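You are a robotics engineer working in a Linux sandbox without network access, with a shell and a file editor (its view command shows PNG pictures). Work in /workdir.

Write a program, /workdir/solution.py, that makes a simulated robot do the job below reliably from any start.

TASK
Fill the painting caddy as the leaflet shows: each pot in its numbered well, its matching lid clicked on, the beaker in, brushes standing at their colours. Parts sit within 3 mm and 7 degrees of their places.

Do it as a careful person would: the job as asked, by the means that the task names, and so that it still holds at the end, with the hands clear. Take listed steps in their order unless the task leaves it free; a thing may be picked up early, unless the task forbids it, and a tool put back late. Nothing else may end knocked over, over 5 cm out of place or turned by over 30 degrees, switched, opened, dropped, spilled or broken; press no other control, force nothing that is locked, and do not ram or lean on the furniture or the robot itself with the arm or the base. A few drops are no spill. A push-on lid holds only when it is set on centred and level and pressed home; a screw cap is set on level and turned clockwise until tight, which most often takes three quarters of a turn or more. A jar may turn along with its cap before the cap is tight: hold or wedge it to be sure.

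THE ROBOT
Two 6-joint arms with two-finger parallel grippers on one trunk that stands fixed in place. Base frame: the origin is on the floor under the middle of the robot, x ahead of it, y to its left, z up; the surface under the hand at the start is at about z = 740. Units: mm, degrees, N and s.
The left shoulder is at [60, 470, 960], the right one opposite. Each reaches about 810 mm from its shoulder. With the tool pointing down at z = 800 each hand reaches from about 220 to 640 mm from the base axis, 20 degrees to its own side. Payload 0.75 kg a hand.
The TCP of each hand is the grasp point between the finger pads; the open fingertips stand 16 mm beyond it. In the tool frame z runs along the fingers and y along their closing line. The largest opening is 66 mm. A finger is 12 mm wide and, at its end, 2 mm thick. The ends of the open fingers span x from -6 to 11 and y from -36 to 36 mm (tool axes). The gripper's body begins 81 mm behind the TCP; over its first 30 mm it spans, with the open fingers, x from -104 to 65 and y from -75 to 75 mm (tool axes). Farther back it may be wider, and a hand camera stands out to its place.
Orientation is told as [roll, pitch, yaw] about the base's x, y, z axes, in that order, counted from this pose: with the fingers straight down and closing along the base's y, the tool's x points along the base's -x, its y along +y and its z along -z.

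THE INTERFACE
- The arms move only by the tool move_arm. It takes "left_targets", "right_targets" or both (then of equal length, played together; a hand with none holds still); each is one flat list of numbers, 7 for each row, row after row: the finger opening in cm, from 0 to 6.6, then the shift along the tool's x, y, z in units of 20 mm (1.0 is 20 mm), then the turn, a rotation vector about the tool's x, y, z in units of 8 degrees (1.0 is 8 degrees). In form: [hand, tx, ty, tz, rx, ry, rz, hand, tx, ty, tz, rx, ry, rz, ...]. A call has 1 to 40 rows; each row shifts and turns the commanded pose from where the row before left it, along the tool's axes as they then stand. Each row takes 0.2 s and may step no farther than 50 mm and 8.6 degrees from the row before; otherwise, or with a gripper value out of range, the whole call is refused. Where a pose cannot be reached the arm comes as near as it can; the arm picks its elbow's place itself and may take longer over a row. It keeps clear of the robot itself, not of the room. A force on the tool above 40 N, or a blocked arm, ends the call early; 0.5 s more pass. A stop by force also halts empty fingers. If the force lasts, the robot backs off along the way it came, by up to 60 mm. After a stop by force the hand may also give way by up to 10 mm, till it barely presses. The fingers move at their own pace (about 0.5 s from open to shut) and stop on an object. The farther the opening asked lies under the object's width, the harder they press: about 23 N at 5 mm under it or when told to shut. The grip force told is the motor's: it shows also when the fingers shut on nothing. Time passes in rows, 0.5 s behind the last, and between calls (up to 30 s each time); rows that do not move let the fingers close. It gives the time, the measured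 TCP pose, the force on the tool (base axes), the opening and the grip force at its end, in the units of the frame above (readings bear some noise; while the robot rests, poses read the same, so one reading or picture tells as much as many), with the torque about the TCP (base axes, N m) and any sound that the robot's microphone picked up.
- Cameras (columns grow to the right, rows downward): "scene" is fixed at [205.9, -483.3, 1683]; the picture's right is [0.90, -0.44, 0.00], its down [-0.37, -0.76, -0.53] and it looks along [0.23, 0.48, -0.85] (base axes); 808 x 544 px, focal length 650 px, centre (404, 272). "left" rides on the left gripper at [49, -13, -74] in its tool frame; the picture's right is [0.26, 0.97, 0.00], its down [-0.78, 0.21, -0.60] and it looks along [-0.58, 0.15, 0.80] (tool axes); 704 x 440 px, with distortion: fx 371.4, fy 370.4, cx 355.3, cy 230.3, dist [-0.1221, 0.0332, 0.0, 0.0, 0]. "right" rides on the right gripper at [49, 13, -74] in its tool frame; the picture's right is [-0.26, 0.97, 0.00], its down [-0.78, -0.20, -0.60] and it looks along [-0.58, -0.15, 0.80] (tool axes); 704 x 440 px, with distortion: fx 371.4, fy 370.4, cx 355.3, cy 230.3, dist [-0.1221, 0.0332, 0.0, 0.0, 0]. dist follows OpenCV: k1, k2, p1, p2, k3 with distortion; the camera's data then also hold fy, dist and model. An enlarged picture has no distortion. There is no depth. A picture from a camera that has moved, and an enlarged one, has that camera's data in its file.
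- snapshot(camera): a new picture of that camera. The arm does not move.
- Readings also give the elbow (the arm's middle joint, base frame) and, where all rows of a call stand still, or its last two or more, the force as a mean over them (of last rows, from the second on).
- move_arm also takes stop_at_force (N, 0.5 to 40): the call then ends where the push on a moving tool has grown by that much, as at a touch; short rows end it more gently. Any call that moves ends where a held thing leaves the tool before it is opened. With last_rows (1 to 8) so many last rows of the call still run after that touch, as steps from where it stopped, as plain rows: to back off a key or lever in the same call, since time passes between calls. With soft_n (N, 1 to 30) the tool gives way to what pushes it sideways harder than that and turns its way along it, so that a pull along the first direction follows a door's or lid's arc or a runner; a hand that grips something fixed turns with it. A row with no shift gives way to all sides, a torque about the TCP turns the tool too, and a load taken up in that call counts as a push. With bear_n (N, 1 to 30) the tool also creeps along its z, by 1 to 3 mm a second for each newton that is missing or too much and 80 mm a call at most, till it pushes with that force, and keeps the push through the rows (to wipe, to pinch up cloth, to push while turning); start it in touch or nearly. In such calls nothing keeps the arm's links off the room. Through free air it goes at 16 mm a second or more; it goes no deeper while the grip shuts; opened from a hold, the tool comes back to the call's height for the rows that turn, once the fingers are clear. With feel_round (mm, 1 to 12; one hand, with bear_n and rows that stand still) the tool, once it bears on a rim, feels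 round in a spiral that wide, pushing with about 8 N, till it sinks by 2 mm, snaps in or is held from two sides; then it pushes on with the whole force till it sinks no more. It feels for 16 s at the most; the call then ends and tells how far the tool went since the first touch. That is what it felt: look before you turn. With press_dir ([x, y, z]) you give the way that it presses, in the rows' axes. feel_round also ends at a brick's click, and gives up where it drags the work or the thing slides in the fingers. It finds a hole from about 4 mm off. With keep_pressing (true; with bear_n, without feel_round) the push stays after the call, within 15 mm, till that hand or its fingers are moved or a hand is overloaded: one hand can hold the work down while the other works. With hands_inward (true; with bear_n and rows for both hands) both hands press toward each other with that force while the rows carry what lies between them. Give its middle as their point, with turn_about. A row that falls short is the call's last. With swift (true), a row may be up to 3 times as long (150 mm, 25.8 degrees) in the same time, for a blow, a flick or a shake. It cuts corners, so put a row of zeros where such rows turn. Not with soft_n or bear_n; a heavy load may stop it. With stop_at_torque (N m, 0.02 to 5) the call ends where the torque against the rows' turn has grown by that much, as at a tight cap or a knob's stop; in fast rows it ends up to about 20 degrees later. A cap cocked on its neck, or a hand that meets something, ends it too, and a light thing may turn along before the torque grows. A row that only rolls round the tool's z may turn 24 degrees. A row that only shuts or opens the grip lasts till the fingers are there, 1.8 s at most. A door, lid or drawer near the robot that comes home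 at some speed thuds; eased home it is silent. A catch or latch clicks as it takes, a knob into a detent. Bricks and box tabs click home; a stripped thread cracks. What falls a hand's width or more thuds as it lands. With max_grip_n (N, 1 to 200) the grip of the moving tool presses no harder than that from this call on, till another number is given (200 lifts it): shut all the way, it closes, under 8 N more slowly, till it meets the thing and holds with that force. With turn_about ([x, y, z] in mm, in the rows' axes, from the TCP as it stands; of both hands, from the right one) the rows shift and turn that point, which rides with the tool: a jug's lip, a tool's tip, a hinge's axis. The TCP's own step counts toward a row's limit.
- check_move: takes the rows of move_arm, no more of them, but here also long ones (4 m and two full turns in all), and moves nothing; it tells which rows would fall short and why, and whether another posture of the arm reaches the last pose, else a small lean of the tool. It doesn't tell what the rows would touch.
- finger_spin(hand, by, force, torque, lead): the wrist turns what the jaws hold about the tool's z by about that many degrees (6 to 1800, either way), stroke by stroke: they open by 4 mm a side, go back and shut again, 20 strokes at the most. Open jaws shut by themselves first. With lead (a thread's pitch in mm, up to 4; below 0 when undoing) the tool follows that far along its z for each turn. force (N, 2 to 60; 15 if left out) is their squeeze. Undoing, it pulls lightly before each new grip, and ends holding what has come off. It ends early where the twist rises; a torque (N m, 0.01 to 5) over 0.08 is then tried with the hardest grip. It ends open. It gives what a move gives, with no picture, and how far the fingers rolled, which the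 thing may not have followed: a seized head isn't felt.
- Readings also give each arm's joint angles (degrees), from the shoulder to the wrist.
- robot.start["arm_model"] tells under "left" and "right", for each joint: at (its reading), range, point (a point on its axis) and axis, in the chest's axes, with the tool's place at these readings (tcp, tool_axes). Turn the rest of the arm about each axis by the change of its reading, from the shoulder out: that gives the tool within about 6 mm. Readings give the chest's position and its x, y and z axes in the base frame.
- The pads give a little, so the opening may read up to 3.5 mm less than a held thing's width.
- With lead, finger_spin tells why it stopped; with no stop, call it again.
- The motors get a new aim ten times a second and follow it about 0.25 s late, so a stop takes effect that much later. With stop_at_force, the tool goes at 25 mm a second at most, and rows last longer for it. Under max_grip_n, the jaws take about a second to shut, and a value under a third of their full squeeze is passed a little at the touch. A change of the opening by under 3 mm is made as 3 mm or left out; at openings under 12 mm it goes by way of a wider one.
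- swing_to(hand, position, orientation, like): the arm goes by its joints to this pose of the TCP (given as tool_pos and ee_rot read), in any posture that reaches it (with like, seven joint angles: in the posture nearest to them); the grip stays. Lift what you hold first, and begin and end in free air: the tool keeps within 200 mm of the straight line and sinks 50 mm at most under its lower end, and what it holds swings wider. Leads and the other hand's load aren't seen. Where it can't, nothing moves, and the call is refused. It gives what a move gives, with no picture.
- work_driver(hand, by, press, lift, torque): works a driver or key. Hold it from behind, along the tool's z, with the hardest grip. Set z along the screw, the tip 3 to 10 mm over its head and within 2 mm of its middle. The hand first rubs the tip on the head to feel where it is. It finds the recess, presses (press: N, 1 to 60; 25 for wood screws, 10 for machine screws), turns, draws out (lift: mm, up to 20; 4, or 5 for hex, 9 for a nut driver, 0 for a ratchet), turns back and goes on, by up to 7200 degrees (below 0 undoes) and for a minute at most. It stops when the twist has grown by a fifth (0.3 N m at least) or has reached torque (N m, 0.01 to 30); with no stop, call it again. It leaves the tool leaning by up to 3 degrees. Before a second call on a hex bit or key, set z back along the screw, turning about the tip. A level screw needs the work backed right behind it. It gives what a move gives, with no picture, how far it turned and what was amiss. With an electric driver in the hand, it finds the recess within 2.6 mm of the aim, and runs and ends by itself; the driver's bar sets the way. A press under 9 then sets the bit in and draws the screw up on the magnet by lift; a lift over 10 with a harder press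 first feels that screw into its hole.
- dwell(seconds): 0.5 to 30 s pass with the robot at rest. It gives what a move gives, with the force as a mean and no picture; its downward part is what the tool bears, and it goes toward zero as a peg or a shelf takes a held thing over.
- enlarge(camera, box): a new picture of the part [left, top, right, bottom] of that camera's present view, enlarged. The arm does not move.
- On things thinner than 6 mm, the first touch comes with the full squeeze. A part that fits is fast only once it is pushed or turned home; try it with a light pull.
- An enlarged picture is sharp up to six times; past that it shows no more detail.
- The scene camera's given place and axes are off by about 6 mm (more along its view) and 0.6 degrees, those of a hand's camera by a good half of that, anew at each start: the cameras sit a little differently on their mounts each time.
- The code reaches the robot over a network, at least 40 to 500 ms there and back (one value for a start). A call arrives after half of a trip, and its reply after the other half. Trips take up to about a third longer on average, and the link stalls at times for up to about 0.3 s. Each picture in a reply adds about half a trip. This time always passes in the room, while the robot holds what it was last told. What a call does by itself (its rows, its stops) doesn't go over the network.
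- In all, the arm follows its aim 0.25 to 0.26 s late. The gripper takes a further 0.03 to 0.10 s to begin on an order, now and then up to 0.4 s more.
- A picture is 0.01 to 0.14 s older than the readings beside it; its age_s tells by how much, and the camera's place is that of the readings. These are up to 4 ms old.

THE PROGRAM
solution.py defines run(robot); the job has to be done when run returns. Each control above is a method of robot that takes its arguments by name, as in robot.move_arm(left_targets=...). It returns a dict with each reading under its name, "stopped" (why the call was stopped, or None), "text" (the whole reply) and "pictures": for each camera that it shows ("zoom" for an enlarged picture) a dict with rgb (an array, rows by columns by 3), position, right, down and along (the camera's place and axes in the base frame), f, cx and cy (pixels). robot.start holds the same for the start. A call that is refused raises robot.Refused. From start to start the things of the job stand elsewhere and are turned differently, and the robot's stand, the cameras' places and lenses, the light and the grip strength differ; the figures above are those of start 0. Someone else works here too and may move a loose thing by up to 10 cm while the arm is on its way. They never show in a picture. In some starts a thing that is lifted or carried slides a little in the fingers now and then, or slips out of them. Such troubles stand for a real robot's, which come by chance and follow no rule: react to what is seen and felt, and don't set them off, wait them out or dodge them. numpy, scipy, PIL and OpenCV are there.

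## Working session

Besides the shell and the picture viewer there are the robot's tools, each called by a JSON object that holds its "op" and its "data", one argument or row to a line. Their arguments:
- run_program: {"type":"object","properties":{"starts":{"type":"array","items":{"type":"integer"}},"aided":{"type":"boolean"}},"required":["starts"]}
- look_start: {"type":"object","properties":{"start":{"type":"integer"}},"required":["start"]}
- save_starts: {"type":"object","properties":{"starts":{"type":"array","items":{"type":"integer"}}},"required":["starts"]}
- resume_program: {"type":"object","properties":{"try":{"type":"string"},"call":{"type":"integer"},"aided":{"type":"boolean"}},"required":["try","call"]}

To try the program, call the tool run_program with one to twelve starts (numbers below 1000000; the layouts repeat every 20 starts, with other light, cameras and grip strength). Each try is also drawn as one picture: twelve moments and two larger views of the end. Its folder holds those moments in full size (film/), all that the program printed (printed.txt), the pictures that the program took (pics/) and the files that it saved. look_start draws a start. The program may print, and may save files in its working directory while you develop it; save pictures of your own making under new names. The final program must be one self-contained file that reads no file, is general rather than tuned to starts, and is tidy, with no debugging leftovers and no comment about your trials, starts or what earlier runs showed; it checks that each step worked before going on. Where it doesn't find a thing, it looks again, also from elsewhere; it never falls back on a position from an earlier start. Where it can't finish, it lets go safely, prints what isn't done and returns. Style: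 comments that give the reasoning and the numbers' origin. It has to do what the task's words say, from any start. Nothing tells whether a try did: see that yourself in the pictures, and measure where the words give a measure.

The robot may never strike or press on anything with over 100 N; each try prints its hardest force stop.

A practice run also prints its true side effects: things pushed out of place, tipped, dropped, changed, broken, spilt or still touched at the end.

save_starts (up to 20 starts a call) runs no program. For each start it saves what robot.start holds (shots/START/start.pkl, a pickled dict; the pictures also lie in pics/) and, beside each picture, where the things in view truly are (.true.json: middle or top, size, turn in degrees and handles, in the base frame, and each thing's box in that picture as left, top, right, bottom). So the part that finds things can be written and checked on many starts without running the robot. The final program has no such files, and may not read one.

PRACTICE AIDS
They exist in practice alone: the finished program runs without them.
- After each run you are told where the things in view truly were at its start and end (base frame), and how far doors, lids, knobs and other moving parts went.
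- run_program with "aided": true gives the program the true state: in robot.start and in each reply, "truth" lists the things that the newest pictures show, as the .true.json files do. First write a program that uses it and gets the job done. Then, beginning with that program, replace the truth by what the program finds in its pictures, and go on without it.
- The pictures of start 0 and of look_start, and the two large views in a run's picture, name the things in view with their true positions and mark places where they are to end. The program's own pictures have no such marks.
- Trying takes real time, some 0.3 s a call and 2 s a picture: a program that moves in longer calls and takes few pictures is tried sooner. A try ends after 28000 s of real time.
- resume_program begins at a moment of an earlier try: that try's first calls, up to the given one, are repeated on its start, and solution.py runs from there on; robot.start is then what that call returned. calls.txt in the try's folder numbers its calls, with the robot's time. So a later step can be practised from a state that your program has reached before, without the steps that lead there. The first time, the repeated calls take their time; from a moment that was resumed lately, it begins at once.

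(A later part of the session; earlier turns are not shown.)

```bash
cd /workdir; cat src/90_job.py
```

```text
# ---------------------------------------------------------------- the job

HANDHOLD = vec(150, -30, 26)        # in the wall between the beaker's well and the caddy's end
WALL = PLATE[0] - BEAKER_WELL[0] - BEAKER_WELL_RADIUS
MAX_SHIFT = 42.0                    # the caddy has to end within 50 mm of where it stood


def towed(caddy, step):
    """Where the caddy goes when its handhold is drawn by a short step: it trails and turns. The 163 mm are
    the measured radius at which the table's friction acts on it."""
    lever = cross(UP, caddy.R @ HANDHOLD) / 163
    shift = np.linalg.solve(np.eye(3) + np.outer(lever, lever), step)
    return Pose(caddy.p + shift, rz(lever @ shift / 163 / DEG) @ caddy.R)


class Job(Handler):

    def __init__(self, robot):
        super().__init__(robot)
        self.caddy_home = None      # where the caddy stood before the robot drew it

    # ---- bringing the caddy within reach

    def overreach(self, caddy):
        """How far the worst of the empty places lies beyond easy reach."""
        def beyond(thing):
            arm = self.right if thing.shape is BRUSH else self.left
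            return norm((caddy.out(thing.place) - arm.shoulder)[:2]) - EASY_REACH[thing.shape]

        return max(beyond(thing) for thing in self.things if not thing.placed)

    def plan_tow(self, home):
        """The caddy's poses along the straight pull that helps most; none if no pull is worth while."""
        best = (self.overreach(self.caddy) - 3, [])
        for direction in (180, 165, 195, 150, 210, 135):
            path = [self.caddy]
            while len(path) < 22 and self.overreach(path[-1]) > 0:
                pose = towed(path[-1], 4 * rz(direction)[:, 0])
                if norm(pose.p - home.p) > MAX_SHIFT or abs(pose.minus(home)[5]) > 20:
                    break
                path.append(pose)
            cost = max(0, self.overreach(path[-1])) + 0.05 * len(path)
            if cost < best[0]:
                best = (cost, path[1:])
        return best[1]

    def handhold(self, caddy):
        """The right arm's posture with a finger on either side of the wall, and the point between them."""
        arm, point = self.right, vec(3, 0, 10)
        for lean in range(9, 48, 3):
            R = caddy.R @ rz(90) @ ry(180 - lean)
            q = arm.joints(Pose(caddy.out(HANDHOLD) - R @ point, R))
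            if arm.spare(q) > 3:
                return q, point
        raise Trouble("the caddy is out of reach")

    def bring_caddy_near(self):
        """Draw the caddy a little toward the robot if its far places are out of easy reach."""
        arm = self.right
        for _ in range(4):
            path = self.plan_tow(self.caddy_home) if self.overreach(self.caddy) > 7 and not self.beaker.placed else []
            if not path:
                return
            log("tow", self.overreach(self.caddy), len(path), path[-1].minus(self.caddy_home))  #D
            self.clear_way(path)
            q, point = self.handhold(self.caddy)
            tool = arm.tool(q)
            self.travel(arm, arm.solve(q, tool.shifted(-60 * tool.axis)), WALL + 18)
            seen = self.caddy_in(self.look(arm))
            if not seen:
                self.keep_track_of_caddy(arm)
                continue
            q, point = self.handhold(seen)
            self.close_in(arm, q, point, 13)
            arm.follow(arm.sweep(arm.q, q, 8), touching=True)
            self.shut_on(arm, q, point, WALL + 3)       # the well's side is hollow, so it grips wider
            # No more than 44 mm at a time, so that it cannot go too far even if it does not turn.
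            path, held, postures = path[:11], self.caddy.inverse() * arm.tool(), [arm.q]
            for pose in path:
                postures.append(arm.solve(postures[-1], pose * held, point))
            arm.follow(postures[1:], touching=True)
            arm.relax()
            arm.set_fingers(WALL + 18)
            self.draw_back(arm)
            self.refind_caddy(arm, path[-1])

    def keep_track_of_caddy(self, arm):
        """Find the caddy again. A shift by someone else does not count toward the robot's own pulls; if it
        has taken the caddy too far for what is left of them, the count begins anew."""
        was = self.caddy
        self.refind_caddy(arm, was)
        if norm(self.caddy.p - was.p) > 12:
            self.caddy_home = self.caddy_home.nudged(self.caddy.minus(was))
            if self.overreach([self.caddy, *self.plan_tow(self.caddy_home)][-1]) > 25:
                self.caddy_home = Pose(self.caddy.p, self.caddy_home.R)

    def clear_way(self, path):
        """Move aside what stands where the caddy or the hand that draws it will pass."""
        arm, boxes = self.right, [box for pose in path[::3] + path[-1:] for box in caddy_boxes(pose)[:1]]
        held = self.caddy.inverse() * arm.tool(self.handhold(self.caddy)[0])
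        hand = np.vstack([(pose * held).out(hand_points(arm, WALL + 18)) for pose in [self.caddy] + path])
        boxes.append((path[-1], vec(120, -130, 0), vec(200, 0, 30)))
        for thing in self.loose():
            if thing.pose and thing.shape is not BRUSH:
                if (Room([], boxes[:-1]).gap(thing.pose.out(body_points(thing.shape)), table=False) < 14
                        or Room([(thing.pose.p, thing.shape.radius, thing.shape.height)], []).gap(hand) < 5):
                    self.relay(thing, boxes)

    # ---- into the caddy

    def line_up_round(self, thing, q, clear):
        """Bring the held thing over its place; give where its foot belongs as the hand's camera shows it."""
        arm = self.left
        # From this height the camera sees the place beyond the thing.
        self.travel(arm, self.upright_at(arm, q, self.caddy.out(thing.place) + (clear + 28) * UP), step=32)
        view = self.look(arm)
        self.see_hold(arm, view)
        caddy = self.caddy_in(view)
        if thing.shape is LID:
            # The pot has some play in its well.
            pot = self.pots[self.lids.index(thing)]
            expected = Pose((caddy or self.caddy).out(pot.place))
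            fit = POT.fit([view], expected, (1.5, 1.5, 0.4, 0.3, 0.3, 0.01), 1.5 if caddy else 2.5,
                          self.cylinders([pot]), WELL_DEPTH + 1)
            log("  pot", fit.agree, fit.visible, fit.pose.p - expected.p)  #D
            if fit.share > 0.55 and fit.agree > 15:
                return fit.pose.out(thing.place - pot.place)
        if not caddy and self.match_caddy(view).visible < 45:
            caddy = self.caddy_from_aside(arm)
        if not caddy:
            return None
        # The soft arm gives way outward when its load touches the rim: from the near side that leads into
        # the well, on the far side it jams. So the aim is short by the width of the chamfer.
        place = caddy.out(thing.place)
        return place - (0 if thing.shape is LID else 0.8) * unit((place - arm.shoulder) * (1, 1, 0))

    def caddy_from_aside(self, arm):
        """The caddy's pose as seen from a little to one side, where the load hides too many of its edges."""
        over, caddy = arm.q, None
        for aside in (45, -45):
            q = arm.line(over, self.caddy.R @ (aside, 0, 25))[-1]
            if not caddy and arm.spare(q) > 1 and self.room().gap_along(arm, [q], bulk_points(arm)) > 10:
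                self.travel(arm, q, step=32)
                caddy = self.caddy_in(self.look_past_load(arm))
        self.travel(arm, over, step=32)
        return caddy

    def line_up_brush(self, brush, q, clear):
        """Bring the held brush over its hole; give where its foot belongs by the right arm's readings. The
        right camera sees neither its end nor the hole, so the left one measures both, from two sides."""
        arm, place = self.right, self.caddy.out(brush.place)
        self.travel(arm, self.upright_at(arm, q, place + (clear + 58) * UP), step=32)      # over the beaker's rim
        self.see_hold(arm, self.look(arm))
        for _ in range(3):
            arm.follow(arm.sweep(arm.q, self.upright_at(arm, q, place + (clear + 12) * UP), 12))
            views = [self.watch(place + (clear + 10) * UP, swings) for swings in ((-40, -30, -20, -10), (20, 10, 0))]
            if not all(views):
                return None
            seen, tool = self.measure_brush(views), arm.tool()
            tilt = angle_between(seen.axis, UP)
            arm.hold = tool.inverse() * pivoted(tool * arm.hold, tool, aligning((tool * arm.hold).axis, seen.axis))
            if tilt < 3:
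                return place - (seen.p - tool.out(arm.hold.p))
        raise Trouble(f"the {brush} does not stay upright in the fingers")

    def measure_brush(self, views):
        """The held brush's pose in the left camera's pictures. The readings may be 10 mm off here, and a
        fit finds a thin thing only from 3 mm."""
        arm, covers, steps = self.right, self.cylinders(), (-9, -4.5, 0, 4.5, 9)
        tool, best = arm.tool(), None
        for tip in (0, 6, -6, 12, -12):
            pose = pivoted(tool * arm.hold, tool, turn(tip * tool.R[:, 1]))
            for shifts in (itertools.product(steps, steps, (0,)), np.outer((-6, -3, 0, 3, 6), UP)):
                fit = max((BRUSH.fit(views, pose.shifted(vec(*shift)), (4, 4, 4, 1.5, 1.5, 0.01), 2.5, covers)
                           for shift in shifts), key=lambda f: f.agree)
                pose = fit.pose
            if not best or fit.agree > best.agree:
                best = fit
            if best.share > 0.72:
                break
        log("  brush", best.agree, best.visible, best.pose.minus(tool * arm.hold), tip)  #D
        if best.share < 0.6:
            raise Trouble(f"the {arm.held} is not to be seen over its hole")
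        return best.pose

    def watch(self, end, swings):
        """A picture of the held brush's end by the left camera, as steep as can be and with nothing before
        it; its pose is corrected by the caddy in it. None if the caddy is not where it was."""
        arm, room, covers = self.left, self.room(), self.cylinders()
        other = self.right.tool().out(hand_points(self.right, self.right.width))
        room.cylinders += [(p, 25, 25) for p in other[::2]] + [(end, BRUSH.radius, BRUSH.height)]
        ways, sought = [], np.array([end, end - 10 * UP])
        for swing, lean, distance in itertools.product(swings, range(20, 61, 10), (200, 250, 300)):
            q = arm.posture(end, lean, arm.mount.out(unit(vec(0, -0.25, 1)) * distance), swing)
            if arm.spare(q) > 2 and room.gap_along(arm, [q], hand_points(arm, OPEN)) > 20:
                hidden = any(behind_cylinder(sought, arm.eye(q).p, foot, radius + 7, height + 3).any()
                             for foot, radius, height in covers)
                ways.append((100 * hidden + lean - abs(swing) + distance / 20 + 3 * shakiness(q), q))
        if not ways:
            raise Trouble("no view of the brush's end is within reach")
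        self.travel(arm, min(ways, key=lambda way: way[0])[1], OPEN, beside=True)
        view = self.look(arm)
        view.hide(other[:48], margin=5)
        view.hide(other[48:], margin=5)
        caddy = self.caddy_in(view)
        if caddy:
            view.pose = self.caddy * caddy.inverse() * view.pose
            return view
        return None

    def put_in(self, thing, grip):
        """Line the held thing up with its place and push it home."""
        arm, q = grip.arm, grip.there
        depth = {LID: 8.0, BRUSH: HOLE_DEPTH}.get(thing.shape, WELL_DEPTH)      # from the first touch to home
        for _ in range(4):
            place = (self.line_up_brush if thing.shape is BRUSH else self.line_up_round)(thing, q, depth)
            if place is None:
                self.keep_track_of_caddy(self.left)
                continue
            ready = self.upright_at(arm, q, place + (depth + 3) * UP)
            arm.follow(arm.sweep(arm.q, ready, 10))
            arm.settle(ready, arm.hold.p, within=0.7, tries=8, weight=(1, 1, 0.5))
            log("  ready", arm.tool(ready).out(arm.hold.p) - arm.tool().out(arm.hold.p))  #D
            if self.push_home(arm, ready, place, depth):
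                self.let_go(arm)
                thing.pose, thing.clicked = None, arm.clicked
                self.draw_back(arm)
                if thing.shape is LID and not thing.clicked:
                    raise Trouble(f"the {thing} has not clicked on")
                return
            arm.follow(arm.sweep(arm.q, self.upright_at(arm, ready, place + (depth + 8) * UP), 5), touching=True)
        raise Trouble(f"the {thing} does not go in")

    def push_home(self, arm, q, place, depth):
        """First lightly, for a thing that sits on the rim stays high and must not be forced."""
        home = self.upright_at(arm, q, place)
        if arm.held.shape is LID:
            return self.press_lid(arm, home)
        entered = self.upright_at(arm, q, place + (depth - 7) * UP)
        high = self.push_down(arm, entered, 1)
        if 3.5 < high < 6.3:
            high = self.push_down(arm, entered, 5)      # it is on the chamfer, which can guide it in
        if high > 3.5 or self.push_down(arm, home, 3) > 3:
            return False
        # It would have gone down just as well if the caddy had been taken from under it.
        return arm.held.shape is BRUSH or self.caddy_is_there(arm)

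    def press_lid(self, arm, home):
        """Press the lid on; tell whether to let go of it. It rests 1.5 mm above home and snaps on at about
        14 N, to which the joints' friction adds. Fingers that have slid down it would lift the pot."""
        if self.push_down(arm, home, 3) > 4.5:
            return False
        try:
            return any(self.push_down(arm, home, force) < -5 or arm.clicked for force in (16, 22, 28, 33))
        except Trouble:     # stopped by force: they have slid down to the plate
            return True

    def caddy_is_there(self, arm):
        fit = self.match_caddy(self.look_past_load(arm))
        return fit.visible < 25 or fit.share > 0.5

    def shows(self, view, thing):
        """Whether the picture shows the thing in its place, within the task's 3 mm and 7 degrees."""
        caddy = self.caddy_in(view)
        if not caddy:
            return False
        sunk = {LID: 0.0, BRUSH: HOLE_DEPTH + 1}.get(thing.shape, WELL_DEPTH + 1)
        expected = Pose(caddy.out(thing.place))
        play = 4 if thing.shape is BRUSH else 1.5       # a brush leans in its hole by up to 2.5 degrees
        fit = thing.shape.fit([view], expected, (2, 2, 2, 3, 3, 0.01), play, self.cylinders([thing]), sunk)
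        # It is measured where it shows; too deep it cannot be.
        off = fit.pose.out(sunk * UP) - expected.out(sunk * UP)
        log("  check", thing, fit.agree, fit.visible, np.r_[off, fit.pose.minus(expected)[3:]], colour_of(view, thing.shape, fit.pose))  #D
        return (fit.share > 0.55 and fit.agree > 20 and norm(off * (1, 1, off[2] > 0)) < 3
                and angle_between(fit.pose.axis, UP) < 7
                and colour_of(view, thing.shape, fit.pose) in (thing.colour, None))

    def stands_in_place(self, thing, from_here=False):
        """Look whether a thing is in its place; a poor picture is followed by others."""
        thing.placed = True     # so that the hand keeps clear of it
        top = self.caddy.out(thing.place + min(thing.shape.height, 70) * UP)
        thing.placed = (from_here and self.shows(self.look(self.left), thing)) or any(
            self.shows(self.look_at(self.left, top, distance, lean, swing=swing), thing)
            for distance, lean, swing in ((200, 20, 0), (230, 30, -25), (260, 10, 20)))
        return thing.placed

    def fit_in(self, thing):
        log("=====", thing)  #D
        if not thing.pose:
            self.keep_track_of_caddy(self.left)
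            # It may have gone into its place before a step failed; but a lid that has fallen there is not on.
            if (thing.shape is not LID or thing.clicked) and self.stands_in_place(thing):
                return
            if thing.clicked:
                raise Trouble(f"the {thing} has clicked on but is not to be seen in its place")
            self.find(thing, thing.lost_at)
        self.bring_caddy_near()
        self.put_in(thing, self.fetch_brush(thing) if thing.shape is BRUSH else self.fetch_round(thing))
        if not self.stands_in_place(thing, thing.shape is not BRUSH):
            raise Trouble(f"the {thing} is not in its place")

    # ---- the whole of it

    def put_aside(self, arm):
        """Put the held thing on a free part of the table."""
        thing = arm.held
        arm.shift((HOLE_DEPTH + 6 if thing.shape is BRUSH else WELL_DEPTH + 6) * UP, arm.hold.p, 5)
        if thing.shape is BRUSH:
            lean = 90 - angle_between(UP, arm.hold.axis)
            for pose in self.free_beds(thing):
                q = self.over_brush(pose, lean, pinch(lean, BRUSH.radius - 1.7))
                if arm.spare(q) > 2:
                    self.lay_down(q)
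                    return self.draw_back(arm)
        else:
            lean, room = bearing(-arm.hold.axis[[2, 0]]), self.room()
            for spot in self.free_spots(thing, on_table(arm.tool().p)):
                q = self.approach(arm, thing.shape, spot, lean, fingertip(lean), room, 6)
                if q is not None:
                    return self.set_down(arm, q, spot)
        raise Trouble(f"there is no room to put the {thing} down")

    def touch_down(self, arm):
        """Lower the hand by feel, 4 mm at a time, till what it holds rests on something."""
        while arm.tool().p[2] > TABLE + 20:
            if self.push_down(arm, arm.line(arm.q, -4 * UP)[-1], 2) > 2.5:
                return

    def recover(self, put_down):
        """After a step that has failed: put down what is still held, and draw the hands back."""
        for arm in self.arms:
            if arm in self.parked and not arm.held:
                continue
            self.parked.discard(arm)
            arm.relax()
            if arm.held and put_down and not arm.has_dropped():
                put_down(arm)
                if not arm.held:
                    continue
                arm.relax()
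            thing, arm.held = arm.held, None
            arm.set_fingers(min(OPEN, max(arm.opening, arm.width + 13)))
            if thing:
                thing.pose, thing.lies_at, thing.lost_at = None, BRUSH.radius, arm.tool().p
            self.draw_back(arm)

    def persist(self, step, *arguments):
        """Do a step, and try it afresh when it fails; tell whether it has worked."""
        for _ in range(4):
            try:
                step(*arguments)
                return True
            except (Trouble, self.robot.Refused) as trouble:
                log("TROUBLE", trouble)  #D
                print(f"A step has not worked: {trouble}.")
                self.make_safe()
                if isinstance(trouble, Lost):
                    break
        return False

    def make_safe(self):
        """Empty the hands. What cannot be put aside is set down where it is, and at the last just let go of."""
        for put_down in (self.put_aside, self.put_aside, self.touch_down, None):
            try:
                return self.recover(put_down)
            except (Trouble, self.robot.Refused) as trouble:
                log("TROUBLE in recovery", trouble)  #D
                print(f"The hands are not yet empty and clear: {trouble}.")

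    def inspect(self):
        """Look over the whole of the caddy again; a pot is checked by its lid."""
        self.keep_track_of_caddy(self.left)
        things = [thing for thing in self.things if thing.placed]
        things = [thing for thing in things if thing.shape is not POT or not self.lids[self.pots.index(thing)].placed]
        for x in (-100, 0, 110):
            view = self.look_at(self.left, self.caddy.out((x, 10, PLATE[2] + 20)), 250, 20)
            things = [thing for thing in things if not self.shows(view, thing)]
        for thing in things:
            self.stands_in_place(thing)

    def fill_caddy(self):
        if not self.persist(self.calibrate):
            return
        self.caddy_home = self.caddy
        self.persist(self.read_dots)
        self.persist(self.survey)
        dump(self, "survey")  #D
        for _ in range(2):
            # What fails gets a second turn before the next of the leaflet's stages begins.
            for thing in 2 * self.pots + 2 * self.lids + 2 * [self.beaker] + 2 * self.brushes:
                if not thing.placed and (thing.shape is not LID or self.pots[self.lids.index(thing)].placed):
                    self.persist(self.fit_in, thing)
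                    dump(self, str(thing).replace(" ", "_"))  #D
            self.persist(self.inspect)
            if not self.loose():
                return


def run(robot):
    job = Job(robot)
    job.fill_caddy()
    for arm in job.arms:
        job.persist(job.park, arm)
    missing = [str(thing) for thing in job.things if not thing.placed]
    log("DONE" if not missing else "NOT DONE", missing)  #D
    print("Not in place: " + ", ".join(missing) + "." if missing else "The caddy is filled.")
```

```bash
cd /workdir; cat src/10_geometry.py src/20_arm.py
```

```text
"""Fill the painting caddy: the pots, their lids, the beaker and the brushes, in the leaflet's order.

The arms are soft and their readings are some degrees off, so each hand's camera first calibrates its
arm on the caddy. Things are found and measured by fitting their outlines to the edges in the pictures.
The left hand fills the wells and presses the lids on; the right one passes it what lies too far away,
and stands the brushes up. Each thing is looked at before it is taken, in the fingers, and in its place.
"""
import itertools
import math

import cv2
import numpy as np

cv2.setNumThreads(1)
def log(*a): pass  #D
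def mark(*a, **k): pass  #D
def dump(*a): pass  #D

# ---------------------------------------------------------------- geometry
# Lengths are in mm and angles in degrees throughout.

TABLE = 740.0
UP = np.array([0.0, 0.0, 1.0])
DEG = math.pi / 180


def vec(*values):
    return np.array(values, float)


def norm(v):
    return float(np.linalg.norm(v))


def unit(v):
    return v / (np.linalg.norm(v, axis=-1, keepdims=True) + 1e-12)


def cross(a, b):
    return a[..., [1, 2, 0]] * b[..., [2, 0, 1]] - a[..., [2, 0, 1]] * b[..., [1, 2, 0]]


def turn(v):
    """The rotation matrix of a rotation vector."""
    return cv2.Rodrigues(np.asarray(v, float) * DEG)[0]


def turn_vector(R):
    return cv2.Rodrigues(np.ascontiguousarray(R))[0].ravel() / DEG


def rz(a):
    c, s = math.cos(a * DEG), math.sin(a * DEG)
    return np.array([[c, -s, 0], [s, c, 0], [0, 0, 1]])


def ry(a):
    c, s = math.cos(a * DEG), math.sin(a * DEG)
    return np.array([[c, 0, s], [0, 1, 0], [-s, 0, c]])


def bearing(v):
    return math.degrees(math.atan2(v[1], v[0]))


def angle_between(a, b):
    return math.degrees(math.atan2(norm(cross(a, b)), float(a @ b)))


def aligning(a, b):
    """The shortest turn that takes direction a to direction b."""
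    return turn(unit(cross(a, b)) * angle_between(a, b))


def ring(n):
    """n unit vectors round the z axis."""
    a = (np.arange(n) + 0.5) * 2 * math.pi / n
    return np.c_[np.cos(a), np.sin(a), np.zeros(n)]


class Pose:
    """A frame: its origin p and its axes, the columns of R."""

    def __init__(self, p=(0, 0, 0), R=None):
        self.p = np.array(p, float)
        self.R = np.eye(3) if R is None else R

    def __mul__(self, other):
        return Pose(self.out(other.p), self.R @ other.R)

    def out(self, points):
        return np.asarray(points, float) @ self.R.T + self.p

    def into(self, points):
        return (np.asarray(points, float) - self.p) @ self.R

    def inverse(self):
        return Pose(-self.p @ self.R, self.R.T)

    def nudged(self, x):
        """Shifted by x[:3] and turned about its own origin by x[3:], both along the outer axes."""
        return Pose(self.p + x[:3], turn(x[3:]) @ self.R)

    def minus(self, other):
        return np.r_[self.p - other.p, turn_vector(self.R @ other.R.T)]

    def shifted(self, d):
        return Pose(self.p + d, self.R)

    @property
    def axis(self):
        return self.R[:, 2]


class Trouble(Exception):
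    """A step has not worked; the caller may try it afresh."""


class Lost(Trouble):
    """A thorough search has failed, so there is no use in trying again at once."""


class Stall(Trouble):
    """The arm has stopped short of a pose, as it may where its wrist passes through straight."""


# ---------------------------------------------------------------- the arms
# Link lengths and joint ranges are those of robot.start["arm_model"]. Joints are counted as on
# the right arm: waist, shoulder, elbow, forearm roll, wrist pitch, wrist roll.

UPPER_ARM, FOREARM, HAND = vec(60, 0, 300), 300.0, 199.7
JOINT_LOW = vec(-175, -104, 12, -175, -105, -175)     # under 12 the elbow would bend backward
JOINT_HIGH = vec(175, 70, 178, 175, 126, 175)
FINGERS_DOWN = np.diag([-1.0, 1.0, -1.0])
OPEN = 66.0
STIFFNESS = vec(2, 4.3, 4.8, 1, 1.6, 0.5)             # N m a degree, measured by pressing on things


def camera_mount(sign):
    """The nominal hand camera in the tool frame: columns right, down, along."""
    axes = np.array([[-0.2560 * sign, 0.9667, 0], [-0.7757, -0.2053 * sign, -0.5967],
                     [-0.5769, -0.1528 * sign, 0.8024]]).T
    u, _, v = np.linalg.svd(axes)
    return Pose((48.7, 12.85 * sign, -73.7), u @ v)


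def chain(shoulder, q):
    """The tool's pose at joint angles q, each joint's axis, and a point on each axis."""
    waist = rz(q[0])
    forearm = waist @ ry(q[1] + q[2])
    rolled = forearm @ rz(q[3])
    R = rolled @ ry(q[4]) @ rz(q[5])
    elbow = shoulder + waist @ ry(q[1]) @ UPPER_ARM
    wrist = elbow + FOREARM * forearm[:, 2]
    axes = np.array([UP, waist[:, 1], waist[:, 1], forearm[:, 2], rolled[:, 1], R[:, 2]])
    return Pose(wrist + HAND * R[:, 2], R), axes, np.array([shoulder, shoulder, elbow, wrist, wrist, wrist])


def jacobian(point, axes, pivots):
    """Shift of a point (rows 0-2) and turn (rows 3-5) for one degree of each joint."""
    return np.vstack([cross(axes, point - pivots).T * DEG, axes.T])


class Arm:
    """One arm. Its methods deal in true joint angles and poses: readings plus calibrated offsets."""

    def __init__(self, robot, side):
        self.robot, self.side = robot, side
        self.sign = 1 if side == "right" else -1
        self.shoulder = vec(60, -470 * self.sign, 960)
        self.offsets = np.zeros(6)
        self.mount = camera_mount(self.sign)
        self.casts = []                     # its camera's colour cast in each picture
        self.opening = OPEN
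        self.slip = np.zeros(6)             # the way each joint last moved
        self.band_gain = np.ones(6)
        self.clicked = False
        self.held = None                    # the thing in the fingers
        self.hold = None                    # its pose in the tool frame
        self.read(robot.start)
        self.command = self.q_read - self.droop(self.q_read)[0]

    def read(self, reply):
        """Joint angles are told to 0.1 degree only, a millimetre at the hand: the pose refines them."""
        told = np.array(reply[self.side + "_joint angles"], float)[[0, 1, 3, 4, 5, 6]]
        told[[0, 3, 5]] *= self.sign
        roll, pitch, yaw = reply[self.side + "_ee_rot"]
        pose = Pose(reply[self.side + "_tool_pos"], rz(yaw) @ ry(pitch) @ turn((roll, 0, 0)) @ FINGERS_DOWN)
        tool, axes, pivots = chain(self.shoulder, told)
        J = jacobian(tool.p, axes, pivots)
        self.q_read = told + np.linalg.solve(J.T @ J + np.eye(6), J.T @ pose.minus(tool))
        self.width = reply[self.side + "_grip_width"]
        self.force = np.array(reply.get(self.side + "_mean force", reply[self.side + "_wrist_force"]), float)  #D

    @property
    def q(self):
        return self.q_read + self.offsets

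    def tool(self, q=None):
        return chain(self.shoulder, self.q if q is None else q)[0]

    def eye(self, q=None):
        return self.tool(q) * self.mount

    def has_dropped(self):
        return self.held is not None and self.width < 2 * self.held.shape.radius - 7

    # ---- postures

    def joints(self, pose):
        """Joint angles for a pose of the tool, the elbow up; None if it is out of reach."""
        d = pose.out((0, 0, -HAND)) - self.shoulder
        out, span, upper = norm(d[:2]), norm(d), norm(UPPER_ARM)
        if out < 60 or not 100 < span < upper + FOREARM:
            return None
        line = math.degrees(math.atan2(out, d[2]))
        upper_angle = line - math.degrees(math.acos((span ** 2 + upper ** 2 - FOREARM ** 2) / (2 * span * upper)))
        fore_angle = line + math.degrees(math.acos((span ** 2 + FOREARM ** 2 - upper ** 2) / (2 * span * FOREARM)))
        shoulder = upper_angle - math.degrees(math.atan2(UPPER_ARM[0], UPPER_ARM[2]))
        wrist = (rz(bearing(d)) @ ry(fore_angle)).T @ pose.R
        roll = (bearing(wrist[:, 2]) + 90) % 180 - 90
        wrist = rz(-roll) @ wrist
        return vec(bearing(d), shoulder, fore_angle - shoulder, roll,
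                   bearing(wrist[[2, 0], 2]), bearing(wrist[1, [1, 0]]))

    def posture(self, point, lean, grip=(0, 0, 0), swing=0.0, roll=0.0):
        """Joint angles that put the tool's point `grip` at `point`. The tool leans away from the shoulder
        by `lean`, is turned about the vertical by `swing` and about its own axis by `roll`."""
        R = ry(180 - lean) @ rz(roll)
        d = point - self.shoulder
        aside = math.degrees(math.asin(np.clip((R @ grip)[1] / norm(d[:2]), -1, 1)))
        R = rz(bearing(d) - aside + swing) @ R
        return self.joints(Pose(point - R @ grip, R))

    def raised(self, q, height):
        """Posture q lifted to about that height by the shoulder alone, which is always within reach;
        the wrist keeps the tool's lean."""
        tool = self.tool(q)
        if tool.p[2] >= height:
            return q
        wrist = tool.out((0, 0, -HAND)) - self.shoulder
        high = min(wrist[2] + height - tool.p[2], 0.8 * norm(wrist))
        lifted = rz(bearing(wrist)) @ vec(math.sqrt(norm(wrist) ** 2 - high ** 2), 0, high)
        return self.solve(q, tool.shifted(lifted - wrist), free=0.1)

    def solve(self, q, goal, grip=(0, 0, 0), free=1.0):
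        """Joint angles near q that put the point `grip` where it is with the tool at `goal`, and turn
        the tool as there. With a small `free` the turn about the vertical matters little, as for round
        things; that spares the forearm wide swings where the wrist is nearly straight."""
        q, target = q.copy(), goal.out(grip)
        weight = vec(1, 1, 1, 2, 2, 2 * free)
        roll = q[3]
        for _ in range(25):
            tool, axes, pivots = chain(self.shoulder, q)
            point = tool.out(grip)
            J = jacobian(point, axes, pivots) * weight[:, None]
            error = np.r_[target - point, turn_vector(goal.R @ tool.R.T)] * weight
            H, g = J.T @ J + 1e-3 * np.eye(6), J.T @ error
            H[3, 3] += 0.01
            g[3] += 0.01 * (roll - q[3])
            step = np.linalg.solve(H, g)
            q += step * min(1.0, 12 / (abs(step).max() + 1e-9))
            if abs(step).max() < 0.005:
                break
        return q

    def spare(self, q):
        """How many degrees posture q stays inside the joints' ranges."""
        if q is None:
            return -99.0
        told = q - self.offsets
        bend = min(q[2], told[2]) - JOINT_LOW[2]        # near the straight elbow a degree gives little reach
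        return float(min((told - JOINT_LOW).min(), (JOINT_HIGH - told).min(), bend / 3))

    def line(self, q, shift, grip=(0, 0, 0), step=6.0):
        """Postures along a straight shift of the tool from posture q, the end included."""
        start, n = self.tool(q), max(1, math.ceil(norm(shift) / step))
        path = []
        for i in range(1, n + 1):
            q = self.solve(q, start.shifted(np.asarray(shift, float) * i / n), grip, free=0.3)
            path.append(q)
        return path

    def sweep(self, q0, q1, step=40.0):
        """Postures from q0 to q1, joint by joint, easing in and out so that a load is not jolted."""
        tools = [self.tool(q0 + (q1 - q0) * t) for t in np.linspace(0, 1, 5)]
        moves = np.array([b.minus(a) for a, b in zip(tools, tools[1:])])
        rows = 4 * max(np.linalg.norm(moves[:, :3], axis=1).max() / step,
                       np.linalg.norm(moves[:, 3:], axis=1).max() / 7.5)
        n = math.ceil(rows) + (2 if rows > 1 else 0)
        pace = np.minimum(1, np.minimum(np.arange(1, n + 1), np.arange(n, 0, -1)) / 3)
        return [q0 + (q1 - q0) * t for t in np.cumsum(pace) / pace.sum()] if n else [q1]

    # ---- driving soft joints

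    def droop(self, q):
        """How far each joint sags beyond its command, and half the width of its friction band.
        Both were measured in slow to-and-fro moves; they grow with the links' level reach."""
        upper = norm(UPPER_ARM) * math.sin((q[1] + 11.3) * DEG)
        fore = FOREARM * math.sin((q[1] + q[2]) * DEG)
        tool, axes, _ = chain(self.shoulder, q)
        hand = HAND * axes @ cross(UP, tool.axis)
        sag = vec(0, 0.0033 * upper + 0.0018 * fore, 0.0017 * fore, 0, 0, 0)
        sag += vec(0, 0.0009, 0.0005, 0.003, 0.002, 0) * hand
        band = vec(0.27, 0.27, 0.27, 0.17, 0.15, 0.2) + 0.42 * abs(sag)
        return sag, band * self.band_gain

    def lead(self, q, force, grip):
        """What to add to the commands at posture q for the point `grip` to push with `force`."""
        tool, axes, pivots = chain(self.shoulder, q)
        return jacobian(tool.out(grip), axes, pivots)[:3].T @ force / DEG / 1000 / STIFFNESS

    def follow(self, path, opening=None, touching=False, lead=0.0):
        """Pass through the postures, a row each. A joint trails its command by its friction band,
        so the command leads by as much in the way the joint is going. `lead` adds to every command."""
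        if self.has_dropped():
            raise Trouble(f"the {self.held} has slipped out")
        if opening is not None:
            self.opening = opening
        start, last, commands = self.q_read, self.q_read, []
        for q in path:
            q = q - self.offsets
            sag, band = self.droop(q)
            moving = abs(q - last) > 0.025
            self.slip = np.where(moving, np.sign(q - last), self.slip)
            last = np.where(moving, q, last)
            commands.append(q - sag + band * self.slip + lead)
        self.send(commands + commands[-1:])
        if not touching:
            self.learn(start, self.slip)

    def learn(self, start, slip):
        """Rows are relative, so the command is known only by reckoning. A joint that has just slid lies
        at the edge of its friction band, which tells where its command really is."""
        sag, band = self.droop(self.q_read)
        slid = (self.q_read - start) * slip > 0.08
        miss = self.q_read - sag + band * slip - self.command
        outside = np.sign(miss) * np.maximum(0, abs(self.q_read - sag - self.command) - band - 0.1)
        self.command = self.command + np.where(slid, 0.5 * miss, 0.7 * outside)
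        self.band_gain = np.clip(self.band_gain - 0.08 * slid * np.clip(miss * slip / band, -1, 1), 0.5, 1.6)

    def send(self, commands):
        """Play joint commands as rows within the limits of 50 mm and 8.6 degrees. Once the elbow or the
        wrist has been nearly straight, the hand can be 25 mm from where it is read until the next call;
        so the rows after that go in a call of their own."""
        rows, q, cut = [], self.command, 0
        pose = chain(self.shoulder, q)[0]
        for goal in commands:
            goal = np.clip(goal, JOINT_LOW + 0.3, JOINT_HIGH - 0.3)
            move = chain(self.shoulder, goal)[0].minus(pose)
            n = max(1, math.ceil(max(norm(move[:3]) / 45, norm(move[3:]) / 8)))
            for i in range(1, n + 1):
                there = chain(self.shoulder, q + (goal - q) * i / n)[0]
                rows.append([self.opening / 10, *(pose.into(there.p) / 20), *(turn_vector(pose.R.T @ there.R) / 8)])
                pose = there
            if q[2] < 28 or abs(q[4]) < 12:
                cut = len(rows)
            q = goal
        self.command = q
        cut = min(cut, len(rows) - 1)
        for part in rows[:cut], rows[cut:]:
            for i in range(0, len(part), 40):
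                self.play(part[i:i + 40])

    def play(self, rows):
        reply = self.robot.move_arm(**{self.side + "_targets": [float(value) for row in rows for value in row]})
        self.read(reply)
        self.clicked |= any(sound in str(reply.get("heard")) for sound in ("snap", "click"))
        if reply.get("heard") or reply["stopped"] or "reach" in reply["text"]: log("HEARD", reply.get("heard"), "STOP", reply["stopped"], [l for l in reply["text"].splitlines() if "reach" in l])  #D
        if reply["stopped"] or "out of reach" in reply["text"]:
            # The robot has set its command back to about where the arm stands.
            self.command = self.q_read - self.droop(self.q_read)[0]
            self.slip = np.zeros(6)
            raise Trouble(reply["stopped"]) if reply["stopped"] else Stall("the arm has stopped short")

    def shift(self, by, grip=(0, 0, 0), step=12.0, **how):
        self.follow(self.line(self.q, by, grip, step), **how)

    def relax(self):
        """Take all push out of the commands, so that the hand does not jump when it lets go."""
        self.send([self.q_read - self.droop(self.q_read)[0]])

    def set_fingers(self, opening):
        """A row that only works the grip lasts till the fingers are there."""
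        self.opening = opening
        self.send([self.command])

    def settle(self, q, grip=(0, 0, 0), within=0.7, tries=6, weight=(1, 1, 1)):
        """Trim the point `grip` to where posture q has it."""
        goal = self.tool(q)
        for _ in range(tries):
            tool, axes, pivots = chain(self.shoulder, self.q)
            error = goal.out(grip) - tool.out(grip)
            tilt = turn_vector(goal.R @ tool.R.T)
            if norm(error * weight) < within and norm(tilt[:2]) < 1.2:
                return
            if norm(tilt[:2]) > 1.0 or norm(error) > 6:
                step = self.solve(self.q, goal, grip, free=0.1) - self.q
            else:
                # The wrist's small joints move in jerks; the three large ones do the fine work.
                J = jacobian(tool.out(grip), axes, pivots)[:3, :3]
                step = np.r_[np.linalg.solve(J.T @ J + 0.3 * np.eye(3), J.T @ error), 0, 0, 0]
            self.creep(step)

    def creep(self, step):
        """A small step: a joint going on its way needs just that step, one turning back crosses its band."""
        start = self.q_read
        sag, band = self.droop(start)
        way = np.where(abs(step) > 0.025, np.sign(step), 0)
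        ahead = (self.command + sag - start) * way
        lead = np.where(way == self.slip, np.clip(ahead, band - 0.1, band + 0.3), band - 0.05)
        command = np.where(way != 0, start + step - sag + lead * way, self.command)
        self.slip = np.where(way != 0, way, self.slip)
        self.send([command])
        self.learn(start, way)
```

```bash
cd /workdir; cat src/70_cell.py src/60_room.py
```

```text
# ---------------------------------------------------------------- looking and moving about

class Cell:
    """The robot and what it knows of the table."""

    def __init__(self, robot):
        self.robot = robot
        self.left, self.right = self.arms = [Arm(robot, "left"), Arm(robot, "right")]
        self.calibration = Calibration(self.arms)
        self.caddy = None
        self.rack = {}          # a box round each brush's slot
        self.parked = set()
        self.survey_views = itertools.cycle([(370, -5), (300, 12), (420, 5)])       # distance and lean
        self.pots = [Thing(POT, paint, well - WELL_DEPTH * UP) for paint, well in zip(PAINTS, WELLS)]
        self.lids = [Thing(LID, pot.colour, pot.place + 28 * UP) for pot in self.pots]      # on the pot's shoulder
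        self.beaker = Thing(BEAKER, "white", BEAKER_WELL - WELL_DEPTH * UP)
        self.brushes = [Thing(BRUSH, colour, hole - HOLE_DEPTH * UP) for colour, hole in zip(HANDLES, HOLES)]
        self.things = self.pots + self.lids + [self.beaker] + self.brushes                  # the leaflet's order

    # ---- what is where

    def cylinders(self, without=(), caddy=None):
        """What stands on the table and in the caddy, as (foot, radius, height)."""
        standing = []
        for thing in self.things:
            if thing in without or any(arm.held is thing for arm in self.arms):
                continue
            if thing.placed:
                standing.append(((caddy or self.caddy).out(thing.place), thing.shape.radius, thing.shape.height))
            elif thing.pose and thing.shape is not BRUSH:
                standing.append((thing.pose.p, thing.shape.radius, thing.shape.height))
        return standing

    def room(self, without=(), rack=True):
        boxes = (caddy_boxes(self.caddy) if self.caddy else []) + (list(self.rack.values()) if rack else [])
        for brush in self.brushes:
            if brush.pose and not brush.placed and brush not in without and self.right.held is not brush:
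                frame = Pose(brush.pose.p, rz(bearing(brush.pose.axis)))
                boxes.append((frame, vec(0, -7, 0), vec(160, 7, 7)))
        return Room(self.cylinders(without), boxes)

    # ---- moving

    def travel(self, arm, goal, opening=None, step=40.0, beside=False):
        """Go to a posture through free air. The other arm makes room unless it works `beside`."""
        other = self.arms[arm is self.left]
        if not beside and other not in self.parked:
            self.park(other)
        self.parked.discard(arm)
        for tries_left in (2, 1, 0):
            try:
                return arm.follow(self.route(arm, goal, step), opening)
            except Stall:
                if not tries_left:
                    raise

    def route(self, arm, goal, step):
        """The lowest way to a posture that keeps the hand and its load 14 mm clear, else the clearest."""
        room, points, best, enough = self.room(), bulk_points(arm), (-math.inf, []), 14
        if norm(arm.tool(goal).p - arm.tool().p) < 60:      # a short way need be no clearer than its ends
            enough = min(enough, *(room.gap_along(arm, [q], points) - 1 for q in (arm.q, goal)))
        for height in (0, 800, 820, 840, 860, 885, 910, 950, 1000, 1050):
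            stops = [arm.q, arm.raised(arm.q, height), arm.raised(goal, height), goal]
            legs = [arm.sweep(a, b, step) if abs(a - b).max() > 0.01 else [] for a, b in zip(stops, stops[1:])]
            gap = room.gap_along(arm, stops[1:2] + legs[1], points)
            if gap > best[0]:
                best = (gap, legs[0] + legs[1] + legs[2])
            if gap >= enough:
                break
        return best[1] or [goal]

    def park(self, arm):
        """Above the arm's own corner of the table, out of the other one's way."""
        if arm not in self.parked:
            self.travel(arm, arm.posture(vec(330, -430 * arm.sign, 960), 10), beside=True)
            self.parked.add(arm)

    # ---- looking

    def look(self, arm):
        view = View(self.robot.snapshot(camera=arm.side)["pictures"][arm.side], arm.eye())
        view.hide_fingers(arm.mount, arm.width)
        view.balance(arm.casts)
        mark(self, arm)  #D
        return view

    def look_past_load(self, arm):
        """A picture in which what the hand holds is covered."""
        view = self.look(arm)
        if arm.held:
            view.hide((arm.tool() * arm.hold).out(body_points(arm.held.shape)), margin=8)
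        return view

    def look_at(self, arm, point, distance, lean=0, roll=0, swing=0):
        """A picture with `point` just above the gap between the fingertips; from farther off or with more
        lean if need be."""
        room, hand = self.room(), bulk_points(arm)
        for more, lean in itertools.product(range(0, 200, 25), range(lean, 75, 3)):
            q = arm.posture(point, lean, arm.mount.out(unit(vec(0, -0.25, 1)) * (distance + more)), swing, roll)
            if arm.spare(q) > 3.5 and arm.tool(q).p[2] > TABLE + 105 and room.gap_along(arm, [q], hand) > 20:
                self.travel(arm, q, None if arm.held else OPEN)
                return self.look_past_load(arm)
        raise Trouble("no view of that place is within reach")

    def outline(self, pose, view):
        return caddy_outline(pose, view, self.cylinders(caddy=pose))

    def match_caddy(self, view):
        fit = fit_edges([view], self.caddy, self.outline, (2, 2, 1, 0.3, 0.3, 0.4), (10, 7, 5, 3, 2))
        log("  caddy_in", fit.agree, fit.visible, fit.pose.minus(self.caddy))  #D
        return fit

    def caddy_in(self, view):
        """The caddy's pose as this very picture has it, if it stands where it did; else None. What is
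        measured against it is free of the arm's errors."""
        fit = self.match_caddy(view)
        return fit.pose if fit.agree > 25 and fit.share > 0.7 else None

    def find_caddy(self, view, near, doubt):
        """Fit the caddy where it is expected, else search for it; None if it is not in the picture."""
        fit = fit_edges([view], near, self.outline, (10, 10, 10, 3, 3, 3), (14, 10, 6, 4, 3, 2))
        if fit.share < 0.75:
            fit = search_caddy(view, near, doubt, self.outline)
        log("caddy", fit.agree, fit.visible, fit.pose.minus(near))  #D
        # Of a full caddy few edges show; then nearly all of them have to agree.
        return fit if fit.agree > 60 and fit.share > (0.65 if fit.agree > 100 else 0.85) else None

    def calibrate(self):
        """Each camera looks at its own fingers, and then at the caddy with every joint in a new place."""
        for arm in self.arms:
            self.park(arm)
        for arm in self.arms:
            for _ in range(3):
                view = View(self.robot.snapshot(camera=arm.side)["pictures"][arm.side], arm.mount)
                fit = fit_edges([view], Pose(), finger_outline(arm.width), (4, 4, 4, 0.2, 0.2, 0.2),
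                                (40, 30, 20, 10, 5, 3))
                log("fingers", fit.agree, fit.visible)  #D
                if fit.share > 0.8:
                    self.calibration.add_fingers(arm, fit)
                    break
                self.look_at(arm, vec(450, -300 * arm.sign, TABLE), 300)
            if not self.caddy:
                self.discover_caddy(arm)
            sights = 0
            for lean, roll, distance in ((5, 0, 380), (-5, 0, 260), (35, -70, 330), (45, 140, 330), (30, 0, 230)):
                view = self.look_at(arm, self.caddy.out((40 * arm.sign, 0, PLATE[2])), distance, lean, roll * arm.sign)
                fit = self.find_caddy(view, self.caddy, 4)
                if fit:
                    self.calibration.add_caddy(arm, view, fit)
                    self.caddy = self.calibration.caddy
                    sights += 1
            if sights < 3:
                raise Trouble(f"the {arm.side} camera has not seen the caddy well enough")
        log(self.calibration.x)  #D

    def discover_caddy(self, arm):
        """Search the middle of the table, and then to either side of it."""
        for x, y in ((560, 60), (560, 220), (560, -100), (430, 60)):
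            near = Pose((x, y, TABLE), rz(-90))
            view = self.look_at(arm, near.out((-40, 0, PLATE[2])), 400, 15)
            fit = self.find_caddy(view, near, 4)
            if fit:
                self.calibration.caddy_moved(fit.pose)
                self.calibration.add_caddy(arm, view, fit)
                self.caddy = self.calibration.caddy
                return
        raise Trouble("the caddy is not to be seen")

    def refind_caddy(self, arm, near):
        """Measure the caddy's place afresh, after it has been moved."""
        for lean, distance in ((10, 330), (30, 400), (0, 420)):
            view = self.look_at(arm, near.out((20 * arm.sign, 0, PLATE[2])), distance, lean)
            fit = self.find_caddy(view, near, 0)
            if fit:
                self.calibration.caddy_moved(fit.pose)
                self.calibration.add_caddy(arm, view, fit)
                self.caddy = self.calibration.caddy
                return
        raise Trouble("the caddy is not to be seen")

    def read_dots(self):
        """Give each brush the hole behind the dot of its colour, and put them in order from the left."""
        for distance, lean in ((260, 10), (330, 25), (220, 30)):
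            view = self.look_at(self.right, self.caddy.out(DOTS[1]), distance, lean)
            caddy = self.caddy_in(view)
            if caddy:
                dots = [view.colours(caddy.out(dot + 3 * ring(8)))[0] for dot in DOTS]
                colours = [handle_of(np.median(dot, 0)) if len(dot) else None for dot in dots]
                log("dots", colours, [hue_saturation_value(np.median(dot, 0)) for dot in dots])  #D
                if set(colours) == set(HANDLES):
                    for brush, colour in zip(self.brushes, colours):
                        brush.colour = colour
                    return
        raise Trouble("the dots at the brush holes cannot be read")

    def notice(self, view, things, centre, half):
        """Note where those of the things are that the picture shows near `centre`; give them."""
        sights = []
        for shape in {thing.shape for thing in things} - {BRUSH}:
            for colour, fit in spot_round(view, shape, centre, half):
                sights += [(thing, fit) for thing in things if (thing.shape, thing.colour) == (shape, colour)]
        brushes = [thing for thing in things if thing.shape is BRUSH]
        if brushes and view.pose.p[1] < 150:
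            for colour, fit in spot_brushes(view, centre + brushes[0].lies_at * UP, half):
                sights += [(brush, fit) for brush in brushes if brush.colour == colour]
        noticed = []
        for thing, fit in sorted(sights, key=lambda sight: -sight[1].share):
            top = fit.pose.out((0, 0, 0 if thing.shape is BRUSH else thing.shape.height))
            sight = view.pose.p - top
            over_plate = self.caddy.into(top + sight * max(0, TABLE + PLATE[2] - top[2]) / sight[2])
            # A well is a circle too, and at a shallow angle so is many a thing.
            if thing in noticed or (abs(over_plate[:2]) < PLATE[:2]).all() or unit(sight)[2] < 0.42:
                continue
            same = thing.pose and norm(fit.pose.p - thing.pose.p) < 12
            if not thing.pose or (norm(sight) < thing.seen_from if same else fit.share > thing.match - 0.03):
                log("  seen", thing, fit.pose.p, fit.agree, fit.visible, round(norm(sight)), "" if not thing.pose else fit.pose.p - thing.pose.p)  #D
                for other in self.loose():
                    if other.shape is thing.shape and other.pose and norm(other.pose.p - fit.pose.p) < 12:
                        other.pose = None       # it has been moved, or mistaken for this one
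                thing.pose, thing.seen_from, thing.match = fit.pose, norm(sight), fit.share
                if thing in self.rack:
                    racked = Room([], self.rack.values()).gap(fit.pose.out([(0, 0, 70)]) - 20 * UP, table=False) < 0
                    thing.lies_at = RACK_HEIGHT if racked else BRUSH.radius
            noticed.append(thing)
        for lid, pot in itertools.product(self.lids, self.pots):
            # From straight above and in a glare, a pot can pass for a lid.
            if lid.pose and pot.pose and not pot.placed and norm(lid.pose.p - pot.pose.p) < 26:
                lid.pose = None
        return noticed

    def loose(self):
        return [thing for thing in self.things if not thing.placed and all(arm.held is not thing for arm in self.arms)]

    def survey(self, wanted=None):
        """Look over the table: from a few places, and from more while a wanted thing is missing."""
        usual = [(self.left, p) for p in ((390, 470), (600, 470), (610, 280), (400, 240))] + \
                [(self.right, p) for p in ((400, -60), (610, -140), (590, -350), (380, -330))]
        more = [(self.right, p) for p in ((480, -230), (470, -470), (700, -250), (320, -180), (520, -40))] + \
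               [(self.left, p) for p in ((500, 360), (490, 570), (700, 380), (650, 150), (320, 350), (350, 80))]
        distance, lean = next(self.survey_views)
        for n, (arm, (x, y)) in enumerate(usual + more):
            missing = [thing for thing in wanted or self.loose() if not thing.pose]
            if not missing and (wanted or n >= len(usual)):
                break
            view = self.look_at(arm, vec(x, y, TABLE), distance, lean)
            self.notice(view, self.loose(), vec(x + 50, y, TABLE), 270)
        for brush in self.brushes:
            if brush.pose and brush not in self.rack:
                # The rack reaches 22 mm to either side of each brush, from 12 to 133 mm along it.
                self.rack[brush] = (Pose(brush.pose.p, rz(bearing(brush.pose.axis))), vec(10, -24, 0), vec(135, 24, 3))


# ---------------------------------------------------------------- keeping clear

def hand_points(arm, opening):
    """Points on the outside of the hand, in the tool frame; the first 32 are on the slim part of the fingers."""
    points = [finger_corners(opening, side, back) for back in (0, 9, 19, 30, 40, 50) for side in (1, -1)]
    points.append([(x, side * (opening / 2 + y), z) for x in (-22, 23) for y in (6, 42) for z in (-37, -62)
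                   for side in (1, -1)])
    points.append([(x, y, -81) for x in (-25, 25) for y in range(-75, 76, 15)])                    # the rail
    points.append([(x, 13 * arm.sign + y, z) for x, z in ((42, -62), (57, -69), (66, -82), (55, -110))
                   for y in (-10, 0, 10)])                                                         # the camera
    points.append([(x, y, z) for x in (-45, -65, -85, -104) for y in (-22, 0, 22) for z in (-81, -111)])  # a box
    points.append([(x, y, z) for x in (-35, 35) for y in (-35, 0, 35) for z in (-140, -200)])      # the wrist
    return np.vstack(points).astype(float)


def body_points(shape):
    if shape is BRUSH:
        return np.vstack([ring(4) * np.interp(s, BRUSH.ALONG, BRUSH.RADII) + s * UP for s in range(0, 161, 10)])
    return np.vstack([ring(12) * shape.radius + z * UP for z in (0, shape.height)] + [vec(0, 0, 0)])


def bulk_points(arm):
    """Points on the hand and on what it holds, in the tool frame."""
    if not arm.held:
        return hand_points(arm, OPEN)
    return np.vstack([hand_points(arm, arm.width), arm.hold.out(body_points(arm.held.shape))])


class Room:
    """What stands on the table, as upright cylinders (foot, radius, height) and boxes (frame, low, high)."""

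    def __init__(self, cylinders, boxes):
        self.cylinders, self.boxes = cylinders, boxes

    def gap(self, points, table=True):
        """How far the nearest of the points is from anything; below 0 it is inside."""
        gap = points[:, 2].min() - TABLE if table else 999.0
        for foot, radius, height in self.cylinders:
            d = points - foot
            gap = min(gap, np.maximum(np.hypot(d[:, 0], d[:, 1]) - radius, d[:, 2] - height).min())
        for frame, low, high in self.boxes:
            d = frame.into(points)
            gap = min(gap, np.maximum((low - d)[:, :2].max(1), (d - high).max(1)).min())
        return float(gap)

    def gap_along(self, arm, path, points):
        """The least gap of points that ride with the tool along a path of postures."""
        path = path[:1] + [a + (b - a) * t for a, b in zip(path, path[1:]) for t in (1 / 3, 2 / 3, 1)]
        return self.gap(np.vstack([arm.tool(q).out(points) for q in path]))


def caddy_boxes(caddy):
    return [(caddy, -PLATE, PLATE), (caddy, BLOCK_LOW, BLOCK_HIGH)]
```

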